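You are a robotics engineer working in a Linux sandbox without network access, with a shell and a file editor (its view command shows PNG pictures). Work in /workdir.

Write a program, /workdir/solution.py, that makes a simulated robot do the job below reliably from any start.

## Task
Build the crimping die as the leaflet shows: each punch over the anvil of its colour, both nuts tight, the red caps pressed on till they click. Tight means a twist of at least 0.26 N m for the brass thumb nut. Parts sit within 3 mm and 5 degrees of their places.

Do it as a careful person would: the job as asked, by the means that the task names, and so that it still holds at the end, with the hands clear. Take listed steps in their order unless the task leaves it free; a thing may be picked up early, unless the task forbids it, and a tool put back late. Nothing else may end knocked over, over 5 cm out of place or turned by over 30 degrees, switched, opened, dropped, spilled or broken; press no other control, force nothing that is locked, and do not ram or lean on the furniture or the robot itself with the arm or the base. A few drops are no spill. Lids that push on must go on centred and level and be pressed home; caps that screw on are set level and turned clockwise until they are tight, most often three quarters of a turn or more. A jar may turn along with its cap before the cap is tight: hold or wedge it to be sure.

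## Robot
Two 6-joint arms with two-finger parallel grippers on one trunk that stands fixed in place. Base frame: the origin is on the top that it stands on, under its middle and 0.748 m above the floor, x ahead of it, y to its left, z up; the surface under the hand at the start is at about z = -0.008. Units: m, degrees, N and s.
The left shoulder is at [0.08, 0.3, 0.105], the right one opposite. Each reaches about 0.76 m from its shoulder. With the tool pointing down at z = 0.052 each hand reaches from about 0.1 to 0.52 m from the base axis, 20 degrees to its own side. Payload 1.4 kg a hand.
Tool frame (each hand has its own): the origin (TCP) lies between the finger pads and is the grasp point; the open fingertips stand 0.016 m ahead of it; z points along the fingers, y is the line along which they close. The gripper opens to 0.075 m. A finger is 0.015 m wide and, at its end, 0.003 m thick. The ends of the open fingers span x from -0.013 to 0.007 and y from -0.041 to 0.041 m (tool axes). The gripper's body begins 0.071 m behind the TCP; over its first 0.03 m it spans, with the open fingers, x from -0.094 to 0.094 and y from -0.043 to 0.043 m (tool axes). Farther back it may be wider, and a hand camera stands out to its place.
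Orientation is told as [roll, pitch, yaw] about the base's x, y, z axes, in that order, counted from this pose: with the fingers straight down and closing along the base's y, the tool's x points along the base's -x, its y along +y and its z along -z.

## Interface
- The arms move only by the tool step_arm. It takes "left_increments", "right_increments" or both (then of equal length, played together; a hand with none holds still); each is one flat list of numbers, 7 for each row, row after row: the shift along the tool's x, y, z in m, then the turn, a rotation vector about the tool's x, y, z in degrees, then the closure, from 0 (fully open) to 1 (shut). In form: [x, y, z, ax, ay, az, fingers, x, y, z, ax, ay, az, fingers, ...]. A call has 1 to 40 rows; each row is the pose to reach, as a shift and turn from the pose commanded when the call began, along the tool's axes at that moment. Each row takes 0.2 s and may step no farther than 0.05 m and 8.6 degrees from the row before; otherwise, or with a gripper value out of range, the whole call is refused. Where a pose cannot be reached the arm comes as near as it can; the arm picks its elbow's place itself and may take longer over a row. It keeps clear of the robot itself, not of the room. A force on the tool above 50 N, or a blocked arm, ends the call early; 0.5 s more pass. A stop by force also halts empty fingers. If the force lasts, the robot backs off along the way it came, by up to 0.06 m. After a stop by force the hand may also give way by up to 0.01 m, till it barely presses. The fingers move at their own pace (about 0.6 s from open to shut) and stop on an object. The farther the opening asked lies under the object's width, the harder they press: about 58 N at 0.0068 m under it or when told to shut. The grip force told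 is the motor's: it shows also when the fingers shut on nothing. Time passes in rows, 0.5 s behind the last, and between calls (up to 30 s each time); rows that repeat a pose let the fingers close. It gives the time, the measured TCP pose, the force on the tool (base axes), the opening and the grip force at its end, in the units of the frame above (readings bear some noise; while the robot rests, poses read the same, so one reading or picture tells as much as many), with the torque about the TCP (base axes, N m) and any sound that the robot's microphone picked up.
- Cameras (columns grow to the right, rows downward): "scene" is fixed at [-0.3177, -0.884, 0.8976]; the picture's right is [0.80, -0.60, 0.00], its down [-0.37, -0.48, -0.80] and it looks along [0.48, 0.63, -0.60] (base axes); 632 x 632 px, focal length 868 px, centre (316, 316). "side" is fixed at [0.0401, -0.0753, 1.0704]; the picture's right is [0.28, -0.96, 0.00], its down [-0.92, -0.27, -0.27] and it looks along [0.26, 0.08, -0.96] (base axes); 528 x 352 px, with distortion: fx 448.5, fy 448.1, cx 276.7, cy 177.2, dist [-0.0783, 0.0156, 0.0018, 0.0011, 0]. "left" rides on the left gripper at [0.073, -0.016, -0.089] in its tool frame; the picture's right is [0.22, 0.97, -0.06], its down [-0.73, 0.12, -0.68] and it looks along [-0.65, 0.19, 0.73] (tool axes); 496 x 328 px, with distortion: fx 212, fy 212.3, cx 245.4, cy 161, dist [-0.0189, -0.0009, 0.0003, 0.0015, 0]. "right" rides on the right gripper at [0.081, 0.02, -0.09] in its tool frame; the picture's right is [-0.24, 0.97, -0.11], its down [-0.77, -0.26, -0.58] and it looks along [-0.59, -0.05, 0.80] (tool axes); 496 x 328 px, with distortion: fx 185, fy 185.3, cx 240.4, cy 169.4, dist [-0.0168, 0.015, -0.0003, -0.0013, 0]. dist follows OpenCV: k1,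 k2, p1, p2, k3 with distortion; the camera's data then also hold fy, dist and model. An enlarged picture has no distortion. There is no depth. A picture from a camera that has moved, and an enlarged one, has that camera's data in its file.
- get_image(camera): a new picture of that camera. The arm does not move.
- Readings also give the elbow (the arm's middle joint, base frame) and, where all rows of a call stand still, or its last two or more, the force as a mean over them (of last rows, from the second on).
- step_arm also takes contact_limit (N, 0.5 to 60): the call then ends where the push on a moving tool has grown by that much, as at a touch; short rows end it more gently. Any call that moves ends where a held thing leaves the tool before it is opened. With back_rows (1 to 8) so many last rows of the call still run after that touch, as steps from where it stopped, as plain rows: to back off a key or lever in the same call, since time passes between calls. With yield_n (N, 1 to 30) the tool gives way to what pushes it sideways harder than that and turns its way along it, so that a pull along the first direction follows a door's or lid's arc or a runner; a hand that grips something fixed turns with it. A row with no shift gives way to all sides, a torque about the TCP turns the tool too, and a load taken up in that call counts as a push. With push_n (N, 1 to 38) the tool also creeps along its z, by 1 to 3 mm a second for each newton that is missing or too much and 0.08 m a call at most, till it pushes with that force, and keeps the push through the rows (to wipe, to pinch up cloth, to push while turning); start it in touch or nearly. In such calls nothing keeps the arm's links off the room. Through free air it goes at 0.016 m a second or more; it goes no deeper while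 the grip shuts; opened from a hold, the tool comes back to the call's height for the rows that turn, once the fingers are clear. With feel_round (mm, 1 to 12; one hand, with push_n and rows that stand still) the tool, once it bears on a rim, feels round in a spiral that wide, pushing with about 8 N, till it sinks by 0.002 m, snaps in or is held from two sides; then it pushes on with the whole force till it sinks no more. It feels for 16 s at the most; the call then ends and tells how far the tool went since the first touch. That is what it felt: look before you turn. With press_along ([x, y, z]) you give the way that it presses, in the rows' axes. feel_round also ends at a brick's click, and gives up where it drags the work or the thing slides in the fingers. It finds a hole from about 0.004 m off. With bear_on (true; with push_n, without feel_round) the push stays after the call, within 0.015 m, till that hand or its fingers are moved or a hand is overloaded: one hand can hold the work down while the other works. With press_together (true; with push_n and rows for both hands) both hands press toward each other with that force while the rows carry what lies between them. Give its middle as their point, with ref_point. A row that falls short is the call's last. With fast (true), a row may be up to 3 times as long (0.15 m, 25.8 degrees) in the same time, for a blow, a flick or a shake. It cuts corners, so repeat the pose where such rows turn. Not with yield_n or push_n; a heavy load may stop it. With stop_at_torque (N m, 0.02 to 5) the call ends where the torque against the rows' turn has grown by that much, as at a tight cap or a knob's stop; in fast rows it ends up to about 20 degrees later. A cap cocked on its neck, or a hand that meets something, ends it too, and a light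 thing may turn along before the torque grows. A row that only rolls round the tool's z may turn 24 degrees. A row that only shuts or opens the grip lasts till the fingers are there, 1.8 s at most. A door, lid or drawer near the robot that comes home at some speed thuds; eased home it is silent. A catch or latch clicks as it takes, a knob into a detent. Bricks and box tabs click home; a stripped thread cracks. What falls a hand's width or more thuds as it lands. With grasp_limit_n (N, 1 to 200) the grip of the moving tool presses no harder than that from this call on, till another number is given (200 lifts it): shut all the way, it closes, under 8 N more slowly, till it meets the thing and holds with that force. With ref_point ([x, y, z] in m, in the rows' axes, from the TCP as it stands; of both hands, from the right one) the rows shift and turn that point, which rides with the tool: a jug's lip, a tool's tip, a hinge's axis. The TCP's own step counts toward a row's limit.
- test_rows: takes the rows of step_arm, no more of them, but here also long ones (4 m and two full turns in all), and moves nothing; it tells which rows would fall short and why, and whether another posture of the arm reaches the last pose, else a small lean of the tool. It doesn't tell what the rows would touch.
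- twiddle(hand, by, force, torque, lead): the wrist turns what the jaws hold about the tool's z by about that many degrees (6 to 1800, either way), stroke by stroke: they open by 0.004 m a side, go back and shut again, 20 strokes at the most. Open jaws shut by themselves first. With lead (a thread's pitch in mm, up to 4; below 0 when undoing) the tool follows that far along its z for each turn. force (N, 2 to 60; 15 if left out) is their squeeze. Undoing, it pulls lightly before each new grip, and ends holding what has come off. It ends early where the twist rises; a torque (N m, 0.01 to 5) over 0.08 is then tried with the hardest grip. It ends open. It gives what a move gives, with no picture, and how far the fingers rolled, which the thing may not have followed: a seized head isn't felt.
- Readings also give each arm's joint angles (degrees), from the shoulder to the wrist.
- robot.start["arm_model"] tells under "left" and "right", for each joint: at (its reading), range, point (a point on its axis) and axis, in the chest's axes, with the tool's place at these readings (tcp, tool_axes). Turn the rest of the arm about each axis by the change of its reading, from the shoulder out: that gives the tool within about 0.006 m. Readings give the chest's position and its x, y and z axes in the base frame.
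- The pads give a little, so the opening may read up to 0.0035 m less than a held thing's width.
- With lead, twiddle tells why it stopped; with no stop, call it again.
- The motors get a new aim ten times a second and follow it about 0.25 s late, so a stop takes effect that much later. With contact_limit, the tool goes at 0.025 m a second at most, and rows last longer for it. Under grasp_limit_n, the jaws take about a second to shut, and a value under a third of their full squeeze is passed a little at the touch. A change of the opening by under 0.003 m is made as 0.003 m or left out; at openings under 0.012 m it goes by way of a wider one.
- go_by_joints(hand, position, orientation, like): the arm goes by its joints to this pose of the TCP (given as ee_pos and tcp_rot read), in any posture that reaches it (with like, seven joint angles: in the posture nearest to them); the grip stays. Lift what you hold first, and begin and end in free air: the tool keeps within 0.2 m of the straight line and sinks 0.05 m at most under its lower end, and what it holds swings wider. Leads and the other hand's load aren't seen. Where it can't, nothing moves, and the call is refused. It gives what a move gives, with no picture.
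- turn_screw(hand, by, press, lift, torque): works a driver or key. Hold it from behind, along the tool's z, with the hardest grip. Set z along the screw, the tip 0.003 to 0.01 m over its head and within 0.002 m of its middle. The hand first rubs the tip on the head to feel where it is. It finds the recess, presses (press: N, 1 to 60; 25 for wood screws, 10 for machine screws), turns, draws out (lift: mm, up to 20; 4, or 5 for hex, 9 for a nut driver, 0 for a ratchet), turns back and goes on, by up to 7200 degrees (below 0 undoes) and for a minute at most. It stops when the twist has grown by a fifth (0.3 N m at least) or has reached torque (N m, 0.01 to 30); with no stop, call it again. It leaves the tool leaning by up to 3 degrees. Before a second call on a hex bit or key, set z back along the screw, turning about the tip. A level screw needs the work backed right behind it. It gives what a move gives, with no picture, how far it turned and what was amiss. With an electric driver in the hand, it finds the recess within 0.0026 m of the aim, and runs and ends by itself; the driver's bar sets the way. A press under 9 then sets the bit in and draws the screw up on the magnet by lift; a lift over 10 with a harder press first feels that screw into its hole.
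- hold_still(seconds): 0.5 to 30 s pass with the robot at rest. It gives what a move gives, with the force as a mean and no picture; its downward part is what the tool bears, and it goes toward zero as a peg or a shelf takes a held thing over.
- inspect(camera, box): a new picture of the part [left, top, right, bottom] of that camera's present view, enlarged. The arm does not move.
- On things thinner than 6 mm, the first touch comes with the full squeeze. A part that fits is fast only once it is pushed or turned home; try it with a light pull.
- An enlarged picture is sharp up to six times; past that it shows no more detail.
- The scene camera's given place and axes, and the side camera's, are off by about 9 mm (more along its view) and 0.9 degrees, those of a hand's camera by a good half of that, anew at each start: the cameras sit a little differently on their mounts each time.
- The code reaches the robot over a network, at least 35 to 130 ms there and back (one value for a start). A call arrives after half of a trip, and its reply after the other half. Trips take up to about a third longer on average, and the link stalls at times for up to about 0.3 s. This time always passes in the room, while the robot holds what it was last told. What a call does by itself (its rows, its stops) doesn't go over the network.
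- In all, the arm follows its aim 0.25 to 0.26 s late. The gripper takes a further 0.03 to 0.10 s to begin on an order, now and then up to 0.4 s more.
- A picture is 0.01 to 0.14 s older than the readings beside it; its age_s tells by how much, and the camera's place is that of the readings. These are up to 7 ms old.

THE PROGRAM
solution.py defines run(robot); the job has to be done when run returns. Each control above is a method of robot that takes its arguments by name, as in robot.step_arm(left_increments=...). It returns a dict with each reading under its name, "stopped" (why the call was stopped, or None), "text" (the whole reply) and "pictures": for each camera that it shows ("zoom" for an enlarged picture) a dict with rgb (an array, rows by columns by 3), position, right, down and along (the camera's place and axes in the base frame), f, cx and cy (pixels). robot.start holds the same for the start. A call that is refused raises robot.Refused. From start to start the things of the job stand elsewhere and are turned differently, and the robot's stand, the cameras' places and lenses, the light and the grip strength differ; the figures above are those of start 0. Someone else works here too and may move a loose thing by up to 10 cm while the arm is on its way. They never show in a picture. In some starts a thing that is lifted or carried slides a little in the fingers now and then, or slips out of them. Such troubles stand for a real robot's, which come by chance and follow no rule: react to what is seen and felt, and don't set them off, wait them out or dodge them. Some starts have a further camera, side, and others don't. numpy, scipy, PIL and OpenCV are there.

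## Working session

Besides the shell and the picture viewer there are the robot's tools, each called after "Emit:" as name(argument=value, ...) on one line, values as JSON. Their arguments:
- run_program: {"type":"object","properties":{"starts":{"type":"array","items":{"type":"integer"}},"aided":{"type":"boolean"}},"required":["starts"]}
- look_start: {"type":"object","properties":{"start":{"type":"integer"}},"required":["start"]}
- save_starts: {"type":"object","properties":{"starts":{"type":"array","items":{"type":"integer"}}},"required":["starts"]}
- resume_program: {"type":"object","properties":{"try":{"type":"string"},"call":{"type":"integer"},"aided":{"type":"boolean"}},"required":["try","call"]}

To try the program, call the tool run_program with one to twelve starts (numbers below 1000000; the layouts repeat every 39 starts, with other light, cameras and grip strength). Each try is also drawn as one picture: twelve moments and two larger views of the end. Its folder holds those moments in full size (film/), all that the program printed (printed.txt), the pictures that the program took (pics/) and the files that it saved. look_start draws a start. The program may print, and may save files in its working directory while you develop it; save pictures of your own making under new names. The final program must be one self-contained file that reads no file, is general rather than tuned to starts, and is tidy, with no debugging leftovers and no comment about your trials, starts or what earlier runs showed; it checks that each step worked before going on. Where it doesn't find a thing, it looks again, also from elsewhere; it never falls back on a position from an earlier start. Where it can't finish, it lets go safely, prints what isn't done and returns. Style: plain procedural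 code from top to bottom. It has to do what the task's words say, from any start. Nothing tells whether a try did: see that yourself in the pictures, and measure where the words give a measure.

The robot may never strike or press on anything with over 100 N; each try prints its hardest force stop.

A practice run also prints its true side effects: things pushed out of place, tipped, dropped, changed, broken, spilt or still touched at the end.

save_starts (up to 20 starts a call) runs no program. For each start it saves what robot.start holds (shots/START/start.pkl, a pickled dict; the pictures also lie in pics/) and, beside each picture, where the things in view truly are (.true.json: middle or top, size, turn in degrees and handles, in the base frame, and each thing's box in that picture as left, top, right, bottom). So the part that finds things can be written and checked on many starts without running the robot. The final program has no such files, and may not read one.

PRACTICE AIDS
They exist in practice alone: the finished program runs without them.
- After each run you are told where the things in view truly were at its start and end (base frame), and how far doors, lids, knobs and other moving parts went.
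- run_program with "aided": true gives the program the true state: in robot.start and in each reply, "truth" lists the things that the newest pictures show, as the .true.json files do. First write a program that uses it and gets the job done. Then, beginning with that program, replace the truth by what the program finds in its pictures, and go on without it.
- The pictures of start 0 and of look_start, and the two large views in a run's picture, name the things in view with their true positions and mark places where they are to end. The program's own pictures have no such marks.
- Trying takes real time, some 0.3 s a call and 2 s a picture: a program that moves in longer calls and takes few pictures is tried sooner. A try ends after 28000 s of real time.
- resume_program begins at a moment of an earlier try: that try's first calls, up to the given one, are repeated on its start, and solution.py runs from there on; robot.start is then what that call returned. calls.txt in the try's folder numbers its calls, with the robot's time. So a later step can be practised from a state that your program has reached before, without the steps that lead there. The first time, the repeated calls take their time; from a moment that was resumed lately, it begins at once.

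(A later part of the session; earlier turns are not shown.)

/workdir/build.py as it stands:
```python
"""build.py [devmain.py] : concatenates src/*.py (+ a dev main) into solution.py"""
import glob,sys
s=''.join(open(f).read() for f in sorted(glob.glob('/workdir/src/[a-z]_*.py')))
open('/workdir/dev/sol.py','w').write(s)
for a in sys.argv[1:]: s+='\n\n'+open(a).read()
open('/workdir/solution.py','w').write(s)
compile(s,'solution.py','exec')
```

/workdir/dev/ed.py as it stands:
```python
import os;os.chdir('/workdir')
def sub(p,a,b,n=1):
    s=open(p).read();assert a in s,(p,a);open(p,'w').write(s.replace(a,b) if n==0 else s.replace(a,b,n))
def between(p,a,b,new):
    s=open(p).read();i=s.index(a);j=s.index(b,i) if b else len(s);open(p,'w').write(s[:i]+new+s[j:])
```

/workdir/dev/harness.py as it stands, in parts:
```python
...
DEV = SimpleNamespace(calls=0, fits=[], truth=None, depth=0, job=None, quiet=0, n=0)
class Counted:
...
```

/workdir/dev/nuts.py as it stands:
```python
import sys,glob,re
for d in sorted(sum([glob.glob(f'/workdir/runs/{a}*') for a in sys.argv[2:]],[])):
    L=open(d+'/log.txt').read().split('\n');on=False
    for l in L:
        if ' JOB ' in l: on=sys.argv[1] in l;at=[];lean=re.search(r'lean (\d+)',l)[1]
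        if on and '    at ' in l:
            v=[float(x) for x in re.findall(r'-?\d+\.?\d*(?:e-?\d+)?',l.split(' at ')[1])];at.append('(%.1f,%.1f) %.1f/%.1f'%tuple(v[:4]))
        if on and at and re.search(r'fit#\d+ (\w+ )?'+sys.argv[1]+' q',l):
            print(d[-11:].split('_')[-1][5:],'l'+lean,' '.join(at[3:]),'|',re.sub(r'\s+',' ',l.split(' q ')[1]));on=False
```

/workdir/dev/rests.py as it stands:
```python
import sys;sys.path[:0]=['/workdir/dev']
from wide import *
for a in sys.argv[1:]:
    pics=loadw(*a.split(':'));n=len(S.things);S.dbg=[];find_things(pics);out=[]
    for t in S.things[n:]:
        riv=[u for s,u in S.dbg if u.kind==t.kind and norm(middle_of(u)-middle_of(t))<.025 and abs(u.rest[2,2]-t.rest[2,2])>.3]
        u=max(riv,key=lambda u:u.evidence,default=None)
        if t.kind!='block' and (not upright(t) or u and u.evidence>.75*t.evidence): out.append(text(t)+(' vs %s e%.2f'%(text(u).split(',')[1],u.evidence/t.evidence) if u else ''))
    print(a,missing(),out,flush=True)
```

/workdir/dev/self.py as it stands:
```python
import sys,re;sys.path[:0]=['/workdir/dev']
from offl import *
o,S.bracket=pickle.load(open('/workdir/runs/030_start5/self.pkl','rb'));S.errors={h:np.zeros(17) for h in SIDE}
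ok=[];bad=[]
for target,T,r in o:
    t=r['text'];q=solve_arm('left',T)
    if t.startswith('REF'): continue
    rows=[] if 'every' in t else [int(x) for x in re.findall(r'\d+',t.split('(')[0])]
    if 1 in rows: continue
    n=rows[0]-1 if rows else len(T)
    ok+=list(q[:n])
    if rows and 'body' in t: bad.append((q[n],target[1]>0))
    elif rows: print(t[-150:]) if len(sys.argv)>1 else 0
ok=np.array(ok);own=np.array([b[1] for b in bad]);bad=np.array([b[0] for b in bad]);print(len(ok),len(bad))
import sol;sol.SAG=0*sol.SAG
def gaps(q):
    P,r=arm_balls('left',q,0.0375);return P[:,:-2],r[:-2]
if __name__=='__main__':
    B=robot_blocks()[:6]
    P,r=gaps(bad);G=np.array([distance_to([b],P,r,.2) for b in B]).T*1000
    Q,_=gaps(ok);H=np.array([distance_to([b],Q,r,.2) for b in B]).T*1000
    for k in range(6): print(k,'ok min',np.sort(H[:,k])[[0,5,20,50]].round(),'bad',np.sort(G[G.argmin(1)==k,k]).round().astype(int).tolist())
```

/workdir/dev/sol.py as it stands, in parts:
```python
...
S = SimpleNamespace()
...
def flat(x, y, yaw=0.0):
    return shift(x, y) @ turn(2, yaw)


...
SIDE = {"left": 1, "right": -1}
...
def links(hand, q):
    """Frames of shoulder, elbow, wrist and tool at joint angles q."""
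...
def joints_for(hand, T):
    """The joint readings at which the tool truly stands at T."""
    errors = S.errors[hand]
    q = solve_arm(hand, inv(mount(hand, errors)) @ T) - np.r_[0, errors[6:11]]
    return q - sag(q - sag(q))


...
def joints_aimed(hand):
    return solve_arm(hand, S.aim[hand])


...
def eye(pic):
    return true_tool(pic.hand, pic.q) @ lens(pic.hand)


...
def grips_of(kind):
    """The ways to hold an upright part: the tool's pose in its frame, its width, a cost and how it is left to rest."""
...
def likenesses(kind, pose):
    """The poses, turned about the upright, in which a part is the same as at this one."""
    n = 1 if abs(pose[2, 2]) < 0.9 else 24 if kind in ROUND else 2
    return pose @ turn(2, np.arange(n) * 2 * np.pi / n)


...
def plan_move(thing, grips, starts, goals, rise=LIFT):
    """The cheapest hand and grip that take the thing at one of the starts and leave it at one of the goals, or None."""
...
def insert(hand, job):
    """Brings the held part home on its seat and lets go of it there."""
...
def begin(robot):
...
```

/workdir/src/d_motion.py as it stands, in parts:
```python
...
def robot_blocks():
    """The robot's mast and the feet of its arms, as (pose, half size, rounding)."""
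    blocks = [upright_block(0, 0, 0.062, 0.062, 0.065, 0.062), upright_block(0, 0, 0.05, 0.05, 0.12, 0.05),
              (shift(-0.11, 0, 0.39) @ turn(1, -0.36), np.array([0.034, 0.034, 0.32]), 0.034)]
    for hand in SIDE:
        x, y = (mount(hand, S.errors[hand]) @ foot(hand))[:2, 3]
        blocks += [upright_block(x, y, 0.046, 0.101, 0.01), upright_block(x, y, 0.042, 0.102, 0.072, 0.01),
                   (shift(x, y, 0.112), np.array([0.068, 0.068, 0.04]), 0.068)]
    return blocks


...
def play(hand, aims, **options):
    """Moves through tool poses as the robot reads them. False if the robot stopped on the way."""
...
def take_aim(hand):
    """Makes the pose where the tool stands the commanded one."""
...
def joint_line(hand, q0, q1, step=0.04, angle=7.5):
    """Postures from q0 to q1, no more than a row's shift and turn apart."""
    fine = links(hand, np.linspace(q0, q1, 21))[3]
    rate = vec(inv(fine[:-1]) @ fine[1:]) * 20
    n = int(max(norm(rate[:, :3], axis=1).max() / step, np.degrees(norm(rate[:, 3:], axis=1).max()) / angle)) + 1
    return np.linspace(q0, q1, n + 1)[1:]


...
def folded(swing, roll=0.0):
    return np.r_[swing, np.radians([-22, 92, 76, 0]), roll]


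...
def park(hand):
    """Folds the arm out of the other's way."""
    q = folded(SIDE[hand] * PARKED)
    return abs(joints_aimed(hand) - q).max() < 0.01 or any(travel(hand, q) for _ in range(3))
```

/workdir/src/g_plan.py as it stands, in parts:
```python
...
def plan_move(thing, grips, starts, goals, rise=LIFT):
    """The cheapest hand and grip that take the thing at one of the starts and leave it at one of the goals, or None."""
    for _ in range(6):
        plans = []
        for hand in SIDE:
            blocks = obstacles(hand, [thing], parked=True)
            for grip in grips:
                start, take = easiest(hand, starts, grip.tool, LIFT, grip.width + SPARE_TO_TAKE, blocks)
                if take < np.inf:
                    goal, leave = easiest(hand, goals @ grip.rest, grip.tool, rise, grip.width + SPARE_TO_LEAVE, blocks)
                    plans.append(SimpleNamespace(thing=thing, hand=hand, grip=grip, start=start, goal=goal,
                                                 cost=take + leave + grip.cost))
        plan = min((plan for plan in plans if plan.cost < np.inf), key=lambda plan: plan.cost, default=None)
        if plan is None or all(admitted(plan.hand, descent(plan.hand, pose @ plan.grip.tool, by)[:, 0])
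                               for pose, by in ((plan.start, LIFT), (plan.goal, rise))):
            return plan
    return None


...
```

```bash
cd /workdir; sed -i 's/np.array(\[0.068, 0.068, 0.04\]), 0.068/np.array([0.056, 0.056, 0.04]), 0.056/' src/d_motion.py; cat > dev/m_t.py <<'E'
def run(robot):
    begin(Counted(robot));S.room=[]
    for hand in SIDE:
        take_aim(hand); play(hand, links(hand, joint_line(hand, joints_aimed(hand), folded(0)))[3]); park(hand)
    for kind,y,a in (('black anvil',.3,0),('black anvil',.28,.8),('spring',.29,0),('guide',.31,1.6)):
        for x in np.arange(.13,.19,.006):
            t=SimpleNamespace(kind=kind,rest=np.eye(4),pose=flat(x,y,a));S.barred={h:[] for h in SIDE};c=DEV.calls
            p=plan_move(t,grips_of(kind),likenesses(kind,t.pose),likenesses('cap',flat(.3,0)))
            if p: print(kind,round(x,3),p.hand,round(p.cost,1),DEV.calls-c,np.degrees(joints_for(p.hand,p.start@p.grip.tool)).round());break
            print('  no',round(x,3),DEV.calls-c)
E
python3 build.py dev/harness.py dev/m_t.py
```

```text
(no output)
```

Emit:
run_program(starts=[10])

```text
start 10: the program ran to its end; ended at 25 s after 99 calls; force stops 0; side effects: none; picture: runs/036_start10/film.png
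truly, at the start (base frame, m): die shoe middle [0.345, 0.003, 0.042], turned -63.0 degrees; black anvil middle [0.437, 0.361, 0.007], turned 62.0 degrees; black punch middle [0.124, -0.113, 0.011], turned 161.0 degrees; gold anvil middle [0.438, 0.267, 0.007], turned 2.0 degrees; gold punch middle [0.3, -0.269, 0.011], turned 168.0 degrees; white terminal guide middle [0.227, 0.016, 0.0], turned -94.0 degrees; stop collar middle [0.283, 0.328, 0.0], turned -85.0 degrees; green die spring middle [0.294, 0.377, 0.008], turned 139.0 degrees; stop collar middle [0.148, 0.223, 0.0], turned 103.0 degrees; green die spring middle [0.366, 0.357, 0.008], turned -101.0 degrees; blue punch plate middle [0.34, 0.216, 0.012], turned 103.0 degrees; clamp bridge middle [0.185, -0.142, 0.005], turned 77.0 degrees; brass thumb nut middle [0.275, -0.212, 0.0], turned -104.0 degrees; red pillar cap middle [0.367, -0.37, -0.002], turned -136.0 degrees; brass thumb nut middle [0.376, -0.243, 0.0], turned -21.0 degrees; red pillar cap middle [0.5, -0.305, -0.002], turned -87.0 degrees
truly, at the end (base frame, m): die shoe middle [0.345, 0.003, 0.042], turned -63.0 degrees; black anvil middle [0.437, 0.361, 0.007], turned 62.0 degrees; black punch middle [0.124, -0.113, 0.011], turned 161.0 degrees; gold anvil middle [0.438, 0.267, 0.007], turned 2.0 degrees; gold punch middle [0.3, -0.269, 0.011], turned 168.0 degrees; white terminal guide middle [0.227, 0.016, 0.0], turned -94.0 degrees; stop collar middle [0.283, 0.328, 0.0], turned -85.0 degrees; green die spring middle [0.294, 0.377, 0.008], turned 139.0 degrees; stop collar middle [0.148, 0.223, 0.0], turned 103.0 degrees; green die spring middle [0.366, 0.357, 0.008], turned -101.0 degrees; blue punch plate middle [0.34, 0.216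, 0.012], turned 103.0 degrees; clamp bridge middle [0.185, -0.142, 0.005], turned 77.0 degrees; brass thumb nut middle [0.275, -0.212, 0.0], turned -104.0 degrees; red pillar cap middle [0.367, -0.37, -0.002], turned -136.0 degrees; brass thumb nut middle [0.376, -0.243, 0.0], turned -21.0 degrees; red pillar cap middle [0.5, -0.305, -0.002], turned -87.0 degrees
  no 0.13 0
  no 0.136 0
  no 0.142 0
  no 0.148 0
  no 0.154 4
  no 0.16 6
  no 0.166 6
  no 0.172 6
  no 0.178 6
  no 0.184 6
  no 0.13 0
  no 0.136 0
  no 0.142 3
  no 0.148 4
black anvil 0.154 left 2.1 3 [ 21.   0. 140.  65. -12.  23.]
  no 0.13 0
  no 0.136 0
  no 0.142 6
  no 0.148 6
spring 0.154 left 1.1 2 [ 20.  -8. 142.  64.  -8.  23.]
  no 0.13 0
  no 0.136 0
  no 0.142 0
  no 0.148 0
  no 0.154 5
  no 0.16 6
  no 0.166 6
  no 0.172 6
  no 0.178 6
  no 0.184 6
```

```bash
cd /workdir; grep TEXT runs/036_start10/log.txt | sed 's/TEXT test_rows//; s/hand would fall short//; s/the arm would meet//' | cut -c1-130 | awk 'NR%4==1' | head -22; sed -n 1,40p dev/m_self.py | cut -c1-220; sed -n 1,36p dev/self2.py | cut -c1-200
```

```text
7    left : row 8, 9, 10, 11, 12, 13, 14 (row 8:  the robot's body; short by 0.012 m and 9.0 degrees; no clear posture reaches the
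11    left : row 8, 9, 10, 11, 12, 13, 14 (row 8:  the robot's body; short by 0.023 m and 6.0 degrees; no clear posture reaches th
15    left : row 8, 9, 10, 11, 12, 13, 14 (row 8:  the robot's body; short by 0.034 m and 8.0 degrees; no clear posture reaches th
19    left : row 8, 9, 10, 11, 12, 13, 14 (row 8:  the robot's body; short by 0.016 m and 4.0 degrees; no clear posture reaches th
23    left : row 8, 9, 10, 11, 12, 13, 14 (row 8:  the robot's body; short by 0.028 m and 16.0 degrees; no clear posture reaches t
27    left : row 8, 9, 10, 11, 12, 13, 14 (row 8:  the robot's body; short by 0.043 m and 7.0 degrees; no clear posture reaches th
31    left : row 8, 9, 10, 11, 12, 13, 14 (row 8:  the robot's body; short by 0.032 m and 6.0 degrees; no clear posture reaches th
35    left : row 8, 9, 10, 11, 12, 13, 14 (row 8:  the robot's body; short by 0.017 m and 3.0 degrees; another posture of the arm 
39    left : row 8, 9, 10, 11, 12, 13, 14 (row 8:  the robot's body; short by 0.01 m and 2.0 degrees; another posture of the arm r
43    left : row 13, 14 (row 13:  the robot's body; short by 0.009 m and 0.0 degrees; no clear posture reaches the last pose from 
47    left : row 14 (row 14:  the robot's body; short by 0.008 m and 0.0 degrees; no clear posture reaches the last pose from here
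52    left : row 13, 14 (row 13:  the robot's body; short by 0.012 m and 0.0 degrees; no clear posture reaches the last pose from 
56    left : row 10, 11, 12, 13, 14 (row 10:  the robot's body; short by 0.007 m and 0.0 degrees; no clear posture reaches the las
60    left : row 11, 12, 13, 14 (row 11:  the robot's body; short by 0.01 m and 0.0 degrees; no clear posture reaches the last pos
65    left : row 8, 9, 10, 11, 12, 13, 14 (row 8:  the robot's body; short by 0.016 m and 4.0 degrees; no clear posture reaches th
69    left : row 8, 9, 10, 11, 12, 13, 14 (row 8:  the robot's body; short by 0.025 m and 16.0 degrees; no clear posture reaches t
73    left : row 8, 9, 10, 11, 12, 13, 14 (row 8:  the robot's body; short by 0.013 m and 4.0 degrees; no clear posture reaches th
77    left : row 8, 9, 10, 11, 12, 13, 14 (row 8:  the robot's body; short by 0.033 m and 7.0 degrees; no clear posture reaches th
81    left : row 8, 9, 10, 11, 12, 13, 14 (row 8:  the robot's body; short by 0.004 m and 1.0 degrees; no clear posture reaches th
85    left : row 8, 9, 10, 11, 12, 13, 14 (row 8:  the robot's body; short by 0.04 m and 19.0 degrees; no clear posture reaches th
89    left : row 8, 9, 10, 11, 12, 13, 14 (row 8:  the robot's body; short by 0.021 m and 11.0 degrees; no clear posture reaches t
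93    left : row 8, 9, 10, 11, 12, 13, 14 (row 8:  the robot's body; short by 0.012 m and 6.0 degrees; no clear posture reaches th
def run(robot):
    begin(robot); out=[]; R=np.random.default_rng(1)
    hand='left'; park('right'); travel(hand,np.radians([-30,10,80,80,0,0]))
    while len(out)<500:
        target=np.array([0.06,0.3]) if len(out)%3 else np.zeros(2)
        a=R.uniform(-2,2) if len(out)%3 else R.uniform(-0.8,1.9); d=np.array([np.cos(a),np.sin(a)])
        z=R.choice([0.008,0.015,0.03,0.06,0.11,0.15]); M=turn(2,R.uniform(-np.pi,np.pi))@DOWN@turn(1,-np.radians(R.choice([-20,-10,0,0,7,14,21,35])))
        r=np.linspace(0.25,0.055,40); T=shift(*(target+r[:,None]*d).T,z)@M
        q=solve_arm(hand,T); ok=(np.minimum(q-JOINT_LOW,JOINT_HIGH-q).min(-1)>0); n=np.argmin(np.r_[ok,False])
        if n<15 or clearance(hand,q[n-1:n],robot_blocks(),0.075)[0]>0.02: continue
        rows=vec(inv(S.aim[hand])@T[:n]); rows[:,3:]=np.degrees(rows[:,3:])
        try: t=robot.test_rows(left_increments=np.c_[rows,np.full(n,0.5)].ravel().tolist())
        except robot.Refused as e: t={'text':'REFUSED '+str(e)}
        out.append((target,T[:n],{k:v for k,v in t.items() if k!='pictures'}))
    pickle.dump((out,S.bracket),open('self.pkl','wb'))
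import sys;sys.path[:0]=['/workdir/dev']
from self import *
from scipy.optimize import least_squares
# boundary postures: half a step before first bad
B=[];last=[]
for target,T,r in o:
    t=r['text']
    if t.startswith('REF'): continue
    rows=[] if 'every' in t else [int(x) for x in re.findall(r'\d+',t.split('(')[0])]
    if 1 in rows: continue
    q=solve_arm('left',T);n=rows[0]-1 if rows else len(T)
    if rows and 'body' in t: B.append((q[n]+q[n-1])/2)
    else: last.append(q[n-1])
B=np.array(B);q=np.vstack([B,last]);isb=np.arange(len(q))<len(B)
P,r=gaps(q);P=P[:,:-5]*1000;r=r[:-5]*1000;ng=len(gripper_balls(38));nf=(gripper_balls(38)[:,3]==0).sum()
grp=np.zeros(len(r),int);grp[nf:]=1;grp[ng-4:]=2;grp[ng:]=3;grp[ng+7:]=4
sh,el,_,_=links('left',q);U=sh@turn(1,q[:,1]);PU=apply(inv(U),P/1000)*1000;PS=apply(inv(sh),P/1000)*1000;PF=P-[60,300,0]
def box_(p,h,rr):
    d=abs(p)-np.array(h)+rr;return norm(np.maximum(d,0),axis=-1)+np.minimum(d.max(-1),0)-rr
def cyl(p,R,top):
    a=np.hypot(p[...,0],p[...,1])-R;b=p[...,2]-top;return np.hypot(np.maximum(a,0),np.maximum(b,0))+np.minimum(np.maximum(a,b),0)
def model(x):
    rr=r+np.r_[0,x[:4]][grp]
    D=[box_(PF,x[4:7],x[7]),box_(PF,[50,105,x[8]],8),box_(PS-[x[9],0,0],x[10:13],x[13]),box_(PU-[x[14],0,130],[x[15],x[16],160],x[17]),
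       cyl(P,x[18],x[19]),cyl(P,x[20],x[21]),cyl(apply(inv(shift(x[22],0,390)@turn(1,x[23]/300)),P),x[24],320)]
    return np.array([(d-rr).min(1) for d in D])
x0=np.array([0,0,0,0, 55,105,70,15,15,-10,50,55,50,25,0,35,40,20,62,65,45,120,-110,-108,30.])
best=None;R=np.random.default_rng(0)
for k in range(6):
    f=lambda x:np.r_[np.where(isb,model(x).min(0),np.minimum(model(x).min(0),0)),(x-x0)*.05]
    s=least_squares(f,x0+R.normal(0,6,len(x0))*(k>0),loss='soft_l1',f_scale=3,max_nfev=25)
    if best is None or s.cost<best.cost: best=s
x=best.x;print(best.cost,x.round().astype(int).tolist());D=model(x)
for k in range(len(D)):
    v=D.min(0)[isb&(D.argmin(0)==k)];print(k,len(v),np.percentile(v,[0,10,50,90,100]) if len(v) else '')
print(np.sort(D.min(0)[~isb])[:10])
```

```bash
cd /workdir; python3 - <<'E'
import sys;sys.path.insert(0,'/workdir/dev')
from ed import *
sub('src/g_plan.py',"    for _ in range(6):\n        plans = []","    for _ in range(40):\n        plans = []")
sub('dev/m_t.py',"np.arange(.13,.19,.006)","np.arange(.14,.2,.008)")
E
python3 build.py dev/harness.py dev/m_t.py
```

```text
(no output)
```

Emit:
resume_program(try="036_start10", call=1)

```text
start 10: the program crashed; ended at 1 s after 0 calls; force stops 0; side effects: none; picture: runs/037_start10/film.png
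truly, at the start (base frame, m): die shoe middle [0.345, 0.003, 0.042], turned -63.0 degrees; black anvil middle [0.437, 0.361, 0.007], turned 62.0 degrees; black punch middle [0.124, -0.113, 0.011], turned 161.0 degrees; gold anvil middle [0.438, 0.267, 0.007], turned 2.0 degrees; gold punch middle [0.3, -0.269, 0.011], turned 168.0 degrees; white terminal guide middle [0.227, 0.016, 0.0], turned -94.0 degrees; stop collar middle [0.283, 0.328, 0.0], turned -85.0 degrees; green die spring middle [0.294, 0.377, 0.008], turned 139.0 degrees; stop collar middle [0.148, 0.223, 0.0], turned 103.0 degrees; green die spring middle [0.366, 0.357, 0.008], turned -101.0 degrees; blue punch plate middle [0.34, 0.216, 0.012], turned 103.0 degrees; clamp bridge middle [0.185, -0.142, 0.005], turned 77.0 degrees; brass thumb nut middle [0.275, -0.212, 0.0], turned -104.0 degrees; red pillar cap middle [0.367, -0.37, -0.002], turned -136.0 degrees; brass thumb nut middle [0.376, -0.243, 0.0], turned -21.0 degrees; red pillar cap middle [0.5, -0.305, -0.002], turned -87.0 degrees
truly, at the end (base frame, m): die shoe middle [0.345, 0.003, 0.042], turned -63.0 degrees; black anvil middle [0.437, 0.361, 0.007], turned 62.0 degrees; black punch middle [0.124, -0.113, 0.011], turned 161.0 degrees; gold anvil middle [0.438, 0.267, 0.007], turned 2.0 degrees; gold punch middle [0.3, -0.269, 0.011], turned 168.0 degrees; white terminal guide middle [0.227, 0.016, 0.0], turned -94.0 degrees; stop collar middle [0.283, 0.328, 0.0], turned -85.0 degrees; green die spring middle [0.294, 0.377, 0.008], turned 139.0 degrees; stop collar middle [0.148, 0.223, 0.0], turned 103.0 degrees; green die spring middle [0.366, 0.357, 0.008], turned -101.0 degrees; blue punch plate middle [0.34, 0.216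, 0.012], turned 103.0 degrees; clamp bridge middle [0.185, -0.142, 0.005], turned 77.0 degrees; brass thumb nut middle [0.275, -0.212, 0.0], turned -104.0 degrees; red pillar cap middle [0.367, -0.37, -0.002], turned -136.0 degrees; brass thumb nut middle [0.376, -0.243, 0.0], turned -21.0 degrees; red pillar cap middle [0.5, -0.305, -0.002], turned -87.0 degrees
Traceback (most recent call last):
  File "solution.py", line 1985, in run
    begin(Counted(robot));S.room=[]
    ~~~~~^^^^^^^^^^^^^^^^
  File "solution.py", line 1823, in begin
    S.bracket = {hand: inv(read_tool(hand)) @ camera_pose(S.cameras[hand]) for hand in SIDE}
                                                          ~~~~~~~~~^^^^^^
KeyError: 'left'
```

Emit:
run_program(starts=[10])

```text
start 10: the program ran to its end; ended at 33 s after 145 calls; force stops 0; side effects: none; picture: runs/038_start10/film.png
truly, at the start (base frame, m): die shoe middle [0.345, 0.003, 0.042], turned -63.0 degrees; black anvil middle [0.437, 0.361, 0.007], turned 62.0 degrees; black punch middle [0.124, -0.113, 0.011], turned 161.0 degrees; gold anvil middle [0.438, 0.267, 0.007], turned 2.0 degrees; gold punch middle [0.3, -0.269, 0.011], turned 168.0 degrees; white terminal guide middle [0.227, 0.016, 0.0], turned -94.0 degrees; stop collar middle [0.283, 0.328, 0.0], turned -85.0 degrees; green die spring middle [0.294, 0.377, 0.008], turned 139.0 degrees; stop collar middle [0.148, 0.223, 0.0], turned 103.0 degrees; green die spring middle [0.366, 0.357, 0.008], turned -101.0 degrees; blue punch plate middle [0.34, 0.216, 0.012], turned 103.0 degrees; clamp bridge middle [0.185, -0.142, 0.005], turned 77.0 degrees; brass thumb nut middle [0.275, -0.212, 0.0], turned -104.0 degrees; red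 pillar cap middle [0.367, -0.37, -0.002], turned -136.0 degrees; brass thumb nut middle [0.376, -0.243, 0.0], turned -21.0 degrees; red pillar cap middle [0.5, -0.305, -0.002], turned -87.0 degrees
truly, at the end (base frame, m): die shoe middle [0.345, 0.003, 0.042], turned -63.0 degrees; black anvil middle [0.437, 0.361, 0.007], turned 62.0 degrees; black punch middle [0.124, -0.113, 0.011], turned 161.0 degrees; gold anvil middle [0.438, 0.267, 0.007], turned 2.0 degrees; gold punch middle [0.3, -0.269, 0.011], turned 168.0 degrees; white terminal guide middle [0.227, 0.016, 0.0], turned -94.0 degrees; stop collar middle [0.283, 0.328, 0.0], turned -85.0 degrees; green die spring middle [0.294, 0.377, 0.008], turned 139.0 degrees; stop collar middle [0.148, 0.223, 0.0], turned 103.0 degrees; green die spring middle [0.366, 0.357, 0.008], turned -101.0 degrees; blue punch plate middle [0.34, 0.216, 0.012], turned 103.0 degrees; clamp bridge middle [0.185, -0.142, 0.005], turned 77.0 degrees; brass thumb nut middle [0.275, -0.212, 0.0], turned -104.0 degrees; red pillar cap middle [0.367, -0.37, -0.002], turned -136.0 degrees; brass thumb nut middle [0.376, -0.243, 0.0], turned -21.0 degrees; red pillar cap middle [0.5, -0.305, -0.002], turned -87.0 degrees
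  no 0.14 0
  no 0.148 0
  no 0.156 6
  no 0.164 18
  no 0.172 19
black anvil 0.18 left 3.4 17 [ 49.   3. 143.  62. -23.  35.]
  no 0.14 3
  no 0.148 4
black anvil 0.156 left 2.1 3 [ 20.   1. 140.  65. -12.  23.]
  no 0.14 4
spring 0.148 left 4.4 8 [ 15.   2. 138.  67.  -7.  14.]
  no 0.14 0
  no 0.148 0
  no 0.156 5
  no 0.164 17
  no 0.172 19
guide 0.18 left 4.7 16 [ 52.   6. 143.  60. -22.  34.]
```

```bash
cd /workdir; sed -i 's/np.array(\[0.056, 0.056, 0.04\]), 0.056/np.array([0.063, 0.063, 0.04]), 0.063/' src/d_motion.py; python3 build.py dev/harness.py; awk '$1>=498 && $1<=552' runs/033_start10/log.txt | cut -c1-120
```

```text
499   fit#82 gold punch q 0.77 shown 1.00 [-0.02  1.66 -1.24 -0.34  0.53  0.48]
501   fit#83 gold punch q 0.75 shown 1.00 [ 0.5   0.11 -0.55 -0.39  0.56  0.06]
507   fit#84 gold punch held q 0.83 shown 0.71 [ 0.51 -0.46  0.03 -0.27 -0.04 -0.27]
508   width 0.0217 52.3
510   fit#85 shoe q 0.96 shown 0.37 [-1.   -0.64 -0.15  0.03  0.21 -0.02]
511   fit#86 gold punch held q 0.92 shown 0.70 [ 0.09 -0.5  -0.22 -0.32  0.09 -0.25]
512    at [ 1.45 -0.55 40.08] lag -3.0 [2.9, 1.9, 0.4] 0.0217
513   fit#87 gold punch held q 0.90 shown 0.70 [-0.04 -0.47 -0.11 -0.32  0.16 -0.19]
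514   fit#88 shoe q 0.94 shown 0.36 [ 0.28 -0.17  0.7  -0.07  0.18 -0.12]
514   fit#89 plate q 0.69 shown 0.53 [-0.21  0.23 -0.12  0.02  0.07 -0.  ]
515   fit#90 plate q 0.81 shown 0.12 [-0.09  0.05  0.04 -0.01 -0.02  0.03]
516    at [-1.69 -1.57 33.82] lag -4.3 [-3.7, -2.3, -3.6] 0.0217
517    at [-0.2   0.12 39.35] lag 0.2 [-3.1, -1.9, -2.0] 0.0217
518    at [ 0.22  0.5  28.05] lag -0.5 [1.4, 1.3, 1.6] 0.0217
519   FAILED slide_home
519    at [-4.38  1.88 27.07] lag 18.5 [1.6, -0.5, 8.4] 0.0217
520    at [-4.02  2.69 28.17] lag 1.1 [4.3, 2.4, 2.1] 0.0217
523   fit#91 shoe q 0.95 shown 0.37 [-0.08 -0.36 -0.59 -0.06 -0.11  0.01]
524   fit#92 gold punch held q 0.89 shown 0.71 [-0.39 -0.4   0.36 -0.25  0.25 -0.2 ]
525    at [ 0.55  0.01 41.77] lag -1.3 [3.4, 0.5, 2.3] 0.0217
526   fit#93 gold punch held q 0.91 shown 0.70 [ 0.37 -0.45 -0.3  -0.29 -0.27 -0.14]
527   fit#94 shoe q 0.92 shown 0.36 [-0.35  0.32  0.3  -0.1   0.2  -0.  ]
527   fit#95 plate q 0.71 shown 0.54 [-0.06  0.05 -0.1   0.04  0.07 -0.05]
528   fit#96 plate q 0.79 shown 0.13 [-0.08  0.01  0.03 -0.02 -0.03  0.05]
529    at [ 0.5   0.24 33.05] lag -3.4 [2.7, 1.3, 0.4] 0.0217
530    at [ 0.25 -0.42 36.04] lag -2.0 [0.9, 0.7, -0.1] 0.0217
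531    at [ 0.26  0.15 28.92] lag -0.1 [1.9, 1.3, 1.4] 0.0217
532    at [ 0.08 -0.5  28.72] lag -0.3 [1.5, 1.2, 1.2] 0.0217
533    at [ 0.34 -0.91 28.92] lag -0.1 [1.2, 0.7, 1.8] 0.0217
534    at [ 0.39  0.16 28.61] lag -0.4 [-1.4, -1.1, 0.4] 0.0217
537   FAILED slide_home
537    at [-15.58  11.32  25.72] lag 56.1 [0.0, -3.2, 20.2] 0.0217
538    at [-15.33  11.54  29.35] lag 3.5 [-4.8, -1.5, -0.4] 0.0214
541   fit#97 shoe q 0.96 shown 0.38 [ 0.8  -0.15 -0.49 -0.05 -0.12  0.01]
542   fit#98 gold punch held q 0.91 shown 0.70 [ 0.01 -0.49  0.17 -0.32 -0.14 -0.16]
543    at [-0.04 -0.83 40.99] lag -2.1 [3.5, 0.9, 1.6] 0.0214
544   fit#99 gold punch held q 0.86 shown 0.71 [-0.35 -0.38  0.1  -0.25  0.41 -0.07]
545   fit#100 shoe q 0.96 shown 0.37 [-0.69 -0.07  0.24 -0.12  0.05  0.03]
545   fit#101 plate q 0.87 shown 0.55 [ 0.24 -0.13 -0.33  0.03 -0.01  0.29]
546   fit#102 plate q 0.82 shown 0.13 [-0.08  0.2   0.24 -0.02 -0.01 -0.1 ]
547    at [ 0.47  0.76 34.75] lag -2.5 [1.5, 0.7, -0.1] 0.0214
548    at [-0.04 -0.15 33.55] lag -4.0 [3.1, -0.1, -0.3] 0.0214
549    at [-0.11  0.03 27.23] lag -2.6 [1.1, 1.8, 0.1] 0.0214
551    at [ 1.82 -0.   -0.37] lag -1.7 [2.5, 2.0, 0.3] 0.0214
```

```bash
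cd /workdir && wc -l src/* && cat src/i_assemble.py
```

```text
  204 src/a_geometry.py
  127 src/b_shapes.py
  227 src/c_vision.py
  260 src/d_motion.py
  164 src/e_calibrate.py
  313 src/f_survey.py
  131 src/g_plan.py
  104 src/h_handle.py
  283 src/i_assemble.py
   89 src/j_run.py
 1902 total


# ---------------------------------------------------------------- building the die

# For each kind: what it sits on, its seat there (y, z), the height at which it
# first touches, and how far from its middle the holes or corners that must meet lie.
SEATS = {"anvil": ("shoe", 0, 12, 20, 10), "guide": ("shoe", PIN_ROW, 20, 29, PIN), "collar": ("shoe", 0, 20, 100, 0),
         "spring": ("shoe", 0, 38, 100, 0), "plate": ("shoe", 0, 72, 100, PILLAR), "punch": ("plate", 0, -14.3, 16, 7),
         "bridge": ("plate", 0, 16, 42, STUD), "nut": ("plate", 0, 34, 42, 0), "cap": ("shoe", 0, 92, 100, 0)}
TIGHT = 0.26


def step(kind, x=0):
    base, y, z, entry, arm = SEATS[kind.split()[-1]]
    over_pillars = max(entry, 100 if base == "shoe" else 28)
    return SimpleNamespace(kind=kind, base=base, at=np.array([x, y, z]) * S.scale / 1000, arm=arm / 1000, thing=None,
                           depth=(entry - z) * S.scale / 1000, rise=(over_pillars - z) * S.scale / 1000 + HOVER)


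def leaflet_steps():
    return [step("black anvil", -POCKET), step("gold anvil", POCKET), step("guide"),
            step("collar", -PILLAR), step("collar", PILLAR), step("spring", -PILLAR), step("spring", PILLAR),
            step("plate"), step("black punch", -POCKET), step("gold punch", POCKET), step("bridge"),
            step("nut", -STUD), step("nut", STUD), step("cap", -PILLAR), step("cap", PILLAR)]


def base_of(job):
    return next(thing for thing in S.things if thing.kind == job.base)


def seat_of(job):
    return base_of(job).pose @ shift(*job.at)


def move_die(pose):
    """The shoe is found to be at this pose, and what is built on it goes along."""
    change = pose @ inv(S.shoe.pose)
    for thing in [S.shoe] + [job.thing for job in S.steps if job.thing]:
        thing.pose = change @ thing.pose


def search_die(hand):
    """Looks for the die, which is not where it was."""
    fits = []
    for _ in range(5):
        point = S.shoe.pose[:3, 3]
        if not fits and go_to_see(hand, point, postures_seeing(hand, point, 0.25, 0.45)):
            fits = rough_fits([wide_picture(hand)], "shoe")
    if fits:
        move_die(on_bench(fits[0].pose @ same_way(fits[0].pose, S.shoe.pose)))


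def sight_die(hand):
    """Checks that the die is about where it was, and takes its place from this hand's view."""
    fit = look_at(hand, S.shoe, 0.008, within([5, 5, 1.5], [0.4, 0.4, 3]))
    if fit.quality > 0.6:
        move_die(on_bench(fit.pose))
    return fit.quality > 0.6


def measure_seat(hand, job):
    """Finds the seat closely, as this hand sees it from where it is now."""
    move_die(on_bench(S.shoe.pose))
    fit = look_at(hand, S.shoe, 0.002, within(1.5, 0.4))
    if fit.quality < 0.6:
        return False
    move_die(fit.pose)
    base = base_of(job)
    if base is not S.shoe:
        fit = fit_thing(fit.pic, base, 0, within([0.6, 0.6, 0.3], [0.3, 0.2, 0.5]))
        base.pose = fit.pose
    ends = apply(seat_of(job), np.array([[g * job.arm, 0, job.depth] for g in (-1, 1)]))
    pic = picture_of(hand, ends, 0.018)
    if pic:
        fit = fit_thing(pic, base, 0, inv(inv(fit.info) + inv(within(0.2, 0.03))))
        if base is S.shoe:
            move_die(fit.pose)
        base.pose = fit.pose
    return True


def height_over(job, thing):
    return (inv(seat_of(job)) @ pose_of(thing))[2, 3]


def hover(hand, job):
    """Brings the held part over its seat. Gives the turn on the seat in which it is to go, or None."""
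    for _ in range(4):
        tool, seats = inv(S.in_hand[hand]), likenesses(job.kind, seat_of(job))
        seat, cost = easiest(hand, seats, tool, job.rise, opening(hand) + SPARE_TO_LEAVE, obstacles(hand))
        way_round, qs = inv(seat_of(job)) @ seat, descent(hand, seat @ tool, job.rise)[:, 0]
        if cost == np.inf or not holding(hand):
            return None
        if admitted(hand, qs) and travel(hand, qs[-1]):
            if not sight_die(hand):
                search_die(hand)
            elif measure_held(hand):
                above = up(seat_of(job) @ way_round, np.array([job.rise, job.depth + HOVER]))
                if through(hand, above @ inv(S.in_hand[hand]), 0.012):
                    return way_round
        back_out(hand, job)
    return None


def back_out(hand, job):
    """Lifts the held part straight off its seat, if it is on or over it."""
    x, y, z = (inv(seat_of(job)) @ pose_of(S.held[hand]))[:3, 3]
    if np.hypot(x, y) < 0.02 and z < job.rise - 0.004:
        push(hand, 0)
        move_by(hand, job.rise - z)


def insert(hand, job):
    """Brings the held part home on its seat and lets go of it there."""
    for _ in range(3):
        way_round = hover(hand, job)
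        if way_round is None:
            return False
        if measure_held(hand) and measure_seat(hand, job):
            mouth = seat_of(job) @ way_round @ shift(z=job.depth)
            if job.kind == "cap":
                home = enter(hand, mouth, 0.001) and press_on(hand)
            elif job.kind == "nut":
                home = enter(hand, mouth, 0.0018) and start_nut(hand, job)
            else:
                home = enter(hand, mouth, 0.0025) and slide_home(hand, job)
            if home or not holding(hand):
                let_go(hand, job.rise - height_over(job, S.held[hand]) + 0.004)
                return True
        back_out(hand, job)
    return False


def seated(hand, job, thing):
    """Looks whether the part sits in its place; if it doesn't seem to, again from elsewhere."""
    top = np.array([0, 0, SHAPES[job.kind].size[2]])
    for again in (False, True, True):
        point = apply(seat_of(job), top)
        if again and not (go_to_see(hand, point, postures_seeing(hand, point, 0.17, 0.3))
                          and sight_die(hand) and measure_seat(hand, job)):
            search_die(hand)
            continue
        thing.pose = seat_of(job) @ shift(z=0.005 * (job.kind == "nut"))
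        fit = look_at(hand, thing, 0.002, within(2, 2))
        if fit.quality > 0.4 and norm(apply(fit.pose - thing.pose, top)) < 0.004 and tilt_of(fit.pose) < np.radians(6):
            thing.pose = fit.pose if job.kind == "plate" else seat_of(job)
            return True
    return False


def enter(hand, mouth, depth):
    """Dabs the held part down on the mouth of its seat, aiming anew each time, till it sinks in by depth."""
    hold = S.in_hand[hand]
    lead = vec(inv(tool_now(hand) @ hold) @ tool_aimed(hand) @ hold)
    for n in range(18):
        trial = n < 2
        aside = 0.0004 * np.sqrt(max(n - 4, 0)) * np.array([np.cos(2.4 * n), np.sin(2.4 * n)])
        aims = mouth @ shift(*aside, np.array([0.011, 0.004] if trial else [0.007, -0.0045]))
        if not through(hand, aims @ unvec(lead) @ inv(hold)):
            return False
        miss = vec(inv(tool_now(hand) @ hold) @ aims[1])
        centred = n > 5 and norm(miss[:2] - aside) < 0.0006
        if not trial and miss[2] + 0.0045 > depth * (0.35 if centred else 1):
            return True
        lead += miss * (0.75 - 0.25 * n if trial else np.array([0.5, 0.5, 0, 0, 0, 0.5]))
    return False


def push(hand, newtons):
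    """Bears straight down on what the hand touches, by leading each joint as its stiffness asks."""
    q = joints_now(hand)
    q = q - jacobian(hand, q)[2] * newtons / STIFFNESS
    return play(hand, links(hand, joint_line(hand, joints_aimed(hand), q, 0.004, 1.5))[3])


def slide_home(hand, job):
    """Lowers the entered part onto its seat."""
    thing, down, stuck = S.held[hand], -seat_of(job)[:3, 2], 0
    while stuck < 3:
        before = height_over(job, thing)
        if before < 0.0015:
            return True
        if not glide(hand, shift(*down * (0.003 if stuck else min(before + 0.002, 0.02))) @ tool_aimed(hand), 0.004):
            break
        stuck = stuck + 1 if height_over(job, thing) > before - 0.001 else 0
        if stuck and norm(lead_now(hand)[:3]) > 0.012:
            break
    return False


def press_on(hand):
    """Presses the held cap harder and harder till it is heard to click."""
    for newtons in (4, 8, 12, 16, 20, 24, 28, 32, 36, 40):
        push(hand, newtons)
        if "heard: snap" in S.reading["text"]:
            break
    clicked = "heard: snap" in S.reading["text"]
    push(hand, 0)
    return clicked


def start_nut(hand, job):
    """Gives the held nut its first part of a turn on the stud."""
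    seat = seat_of(job)
    tools = seat @ turn(2, -np.radians(np.arange(0, 181, 7.5))) @ inv(seat) @ tool_aimed(hand)
    qs = joints_for(hand, tools)
    good = (joint_room(qs) > 3) & (joint_room(joints_for(hand, up(tools, 0.026))) > 0)
    good &= clearance(hand, qs, obstacles(hand), opening(hand) + SPARE_TO_LEAVE) > 0.002
    return follow(hand, tools[:max(1, np.argmin(np.r_[good, False]))])


def plan_strokes(nut):
    """The hand and the clockwise row of tool poses that turn the nut farthest in one grip."""
    options, count = [], 48
    for hand in SIDE:
        blocks = obstacles(hand, [nut], parked=True)
        for grip in grips_of("nut"):
            tools = nut.pose @ turn(2, -np.arange(count) * 2 * np.pi / count) @ grip.tool
            qs = joints_for(hand, tools)
            good = (joint_room(qs) > 3) & (joint_room(joints_for(hand, up(tools, 0.026))) > 0)
            good[good] = clearance(hand, qs[good], blocks, grip.width + 0.011) > 0.002 if good.any() else []
            joined = good & np.roll(good, -1) & (norm(np.roll(qs, -1, 0) - qs, axis=1) < 0.5)
            for first in np.flatnonzero(joined & ~np.roll(joined, 1)):
                length = np.argmin(np.roll(joined, -first))
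                options.append((length / (1 + 0.1 * grip.cost), hand, np.roll(tools, -first, 0)[:length + 1]))
    return max(options, key=lambda option: option[0])[1:] if options else (None, None)


def twist(hand):
    """The clockwise torque of the wrist, by how far it lags behind its command."""
    return STIFFNESS[5] * (joints_now(hand) - joints_aimed(hand))[5]


def tighten(job):
    """Runs the nut down its stud stroke by stroke, then draws it tight."""
    nut = job.thing
    hand, stroke = plan_strokes(nut)
    if hand is None or not (admitted(hand, joints_for(hand, stroke[::2])) and park(OTHER[hand])):
        return False
    wide = grips_of("nut")[0].width + 0.011
    stroke = inv(nut.pose) @ stroke
    S.closure[hand] = 1 - wide / 0.075
    if not travel(hand, joints_for(hand, up(nut.pose @ stroke[0], 0.026))):
        return False
    if not (sight_die(hand) and measure_seat(hand, job)):
        search_die(hand)
        return False
    stroke = seat_of(job) @ shift(z=0.001) @ stroke
    tight = close_in(hand, up(stroke[0], np.array([0.021, 0.006, 0])))
    stroke = up(stroke, (tool_aimed(hand) - stroke[0])[2, 3])
    tight = tight and run_down(hand, stroke, wide) and draw_tight(hand, stroke, wide)
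    push(hand, 0)
    set_fingers(hand, wide)
    lift_off(hand, 0.026)
    return tight


def run_down(hand, stroke, wide):
    """Turns the nut, taking a new grip after each stroke, till it resists."""
    for _ in range(9 * 48 // (len(stroke) - 1)):
        set_fingers(hand, 0)
        if opening(hand) < 0.5 * wide:
            return False
        if not follow(hand, stroke[1:], stop_at_torque=0.15) or twist(hand) > 0.3:
            return True
        if not (set_fingers(hand, wide) and follow(hand, stroke[-2::-1])):
            return False
    return False


def draw_tight(hand, stroke, wide):
    """Turns on in small steps till the twist is well over what is asked, or the fingers slip round."""
    k = norm(vec(inv(stroke) @ tool_now(hand))[:, 3:], axis=1).argmin()
    set_fingers(hand, wide)
    if not (through(hand, stroke[k::-1], 0.02) and glide(hand, stroke[1])):
        return False
    idle, twists = np.clip(twist(hand), 0.03, 0.15), [0, 0]
    set_fingers(hand, 0)
    for pose in np.vstack([tool_line(a, b, 1, 2.6) for a, b in zip(stroke[1:13], stroke[2:14])]):
        if min(twists[-2:]) > 2 * TIGHT or not follow(hand, [pose]):
            break
        twists.append(twist(hand) - idle)
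    return sorted(twists)[-2] > 1.25 * TIGHT
```

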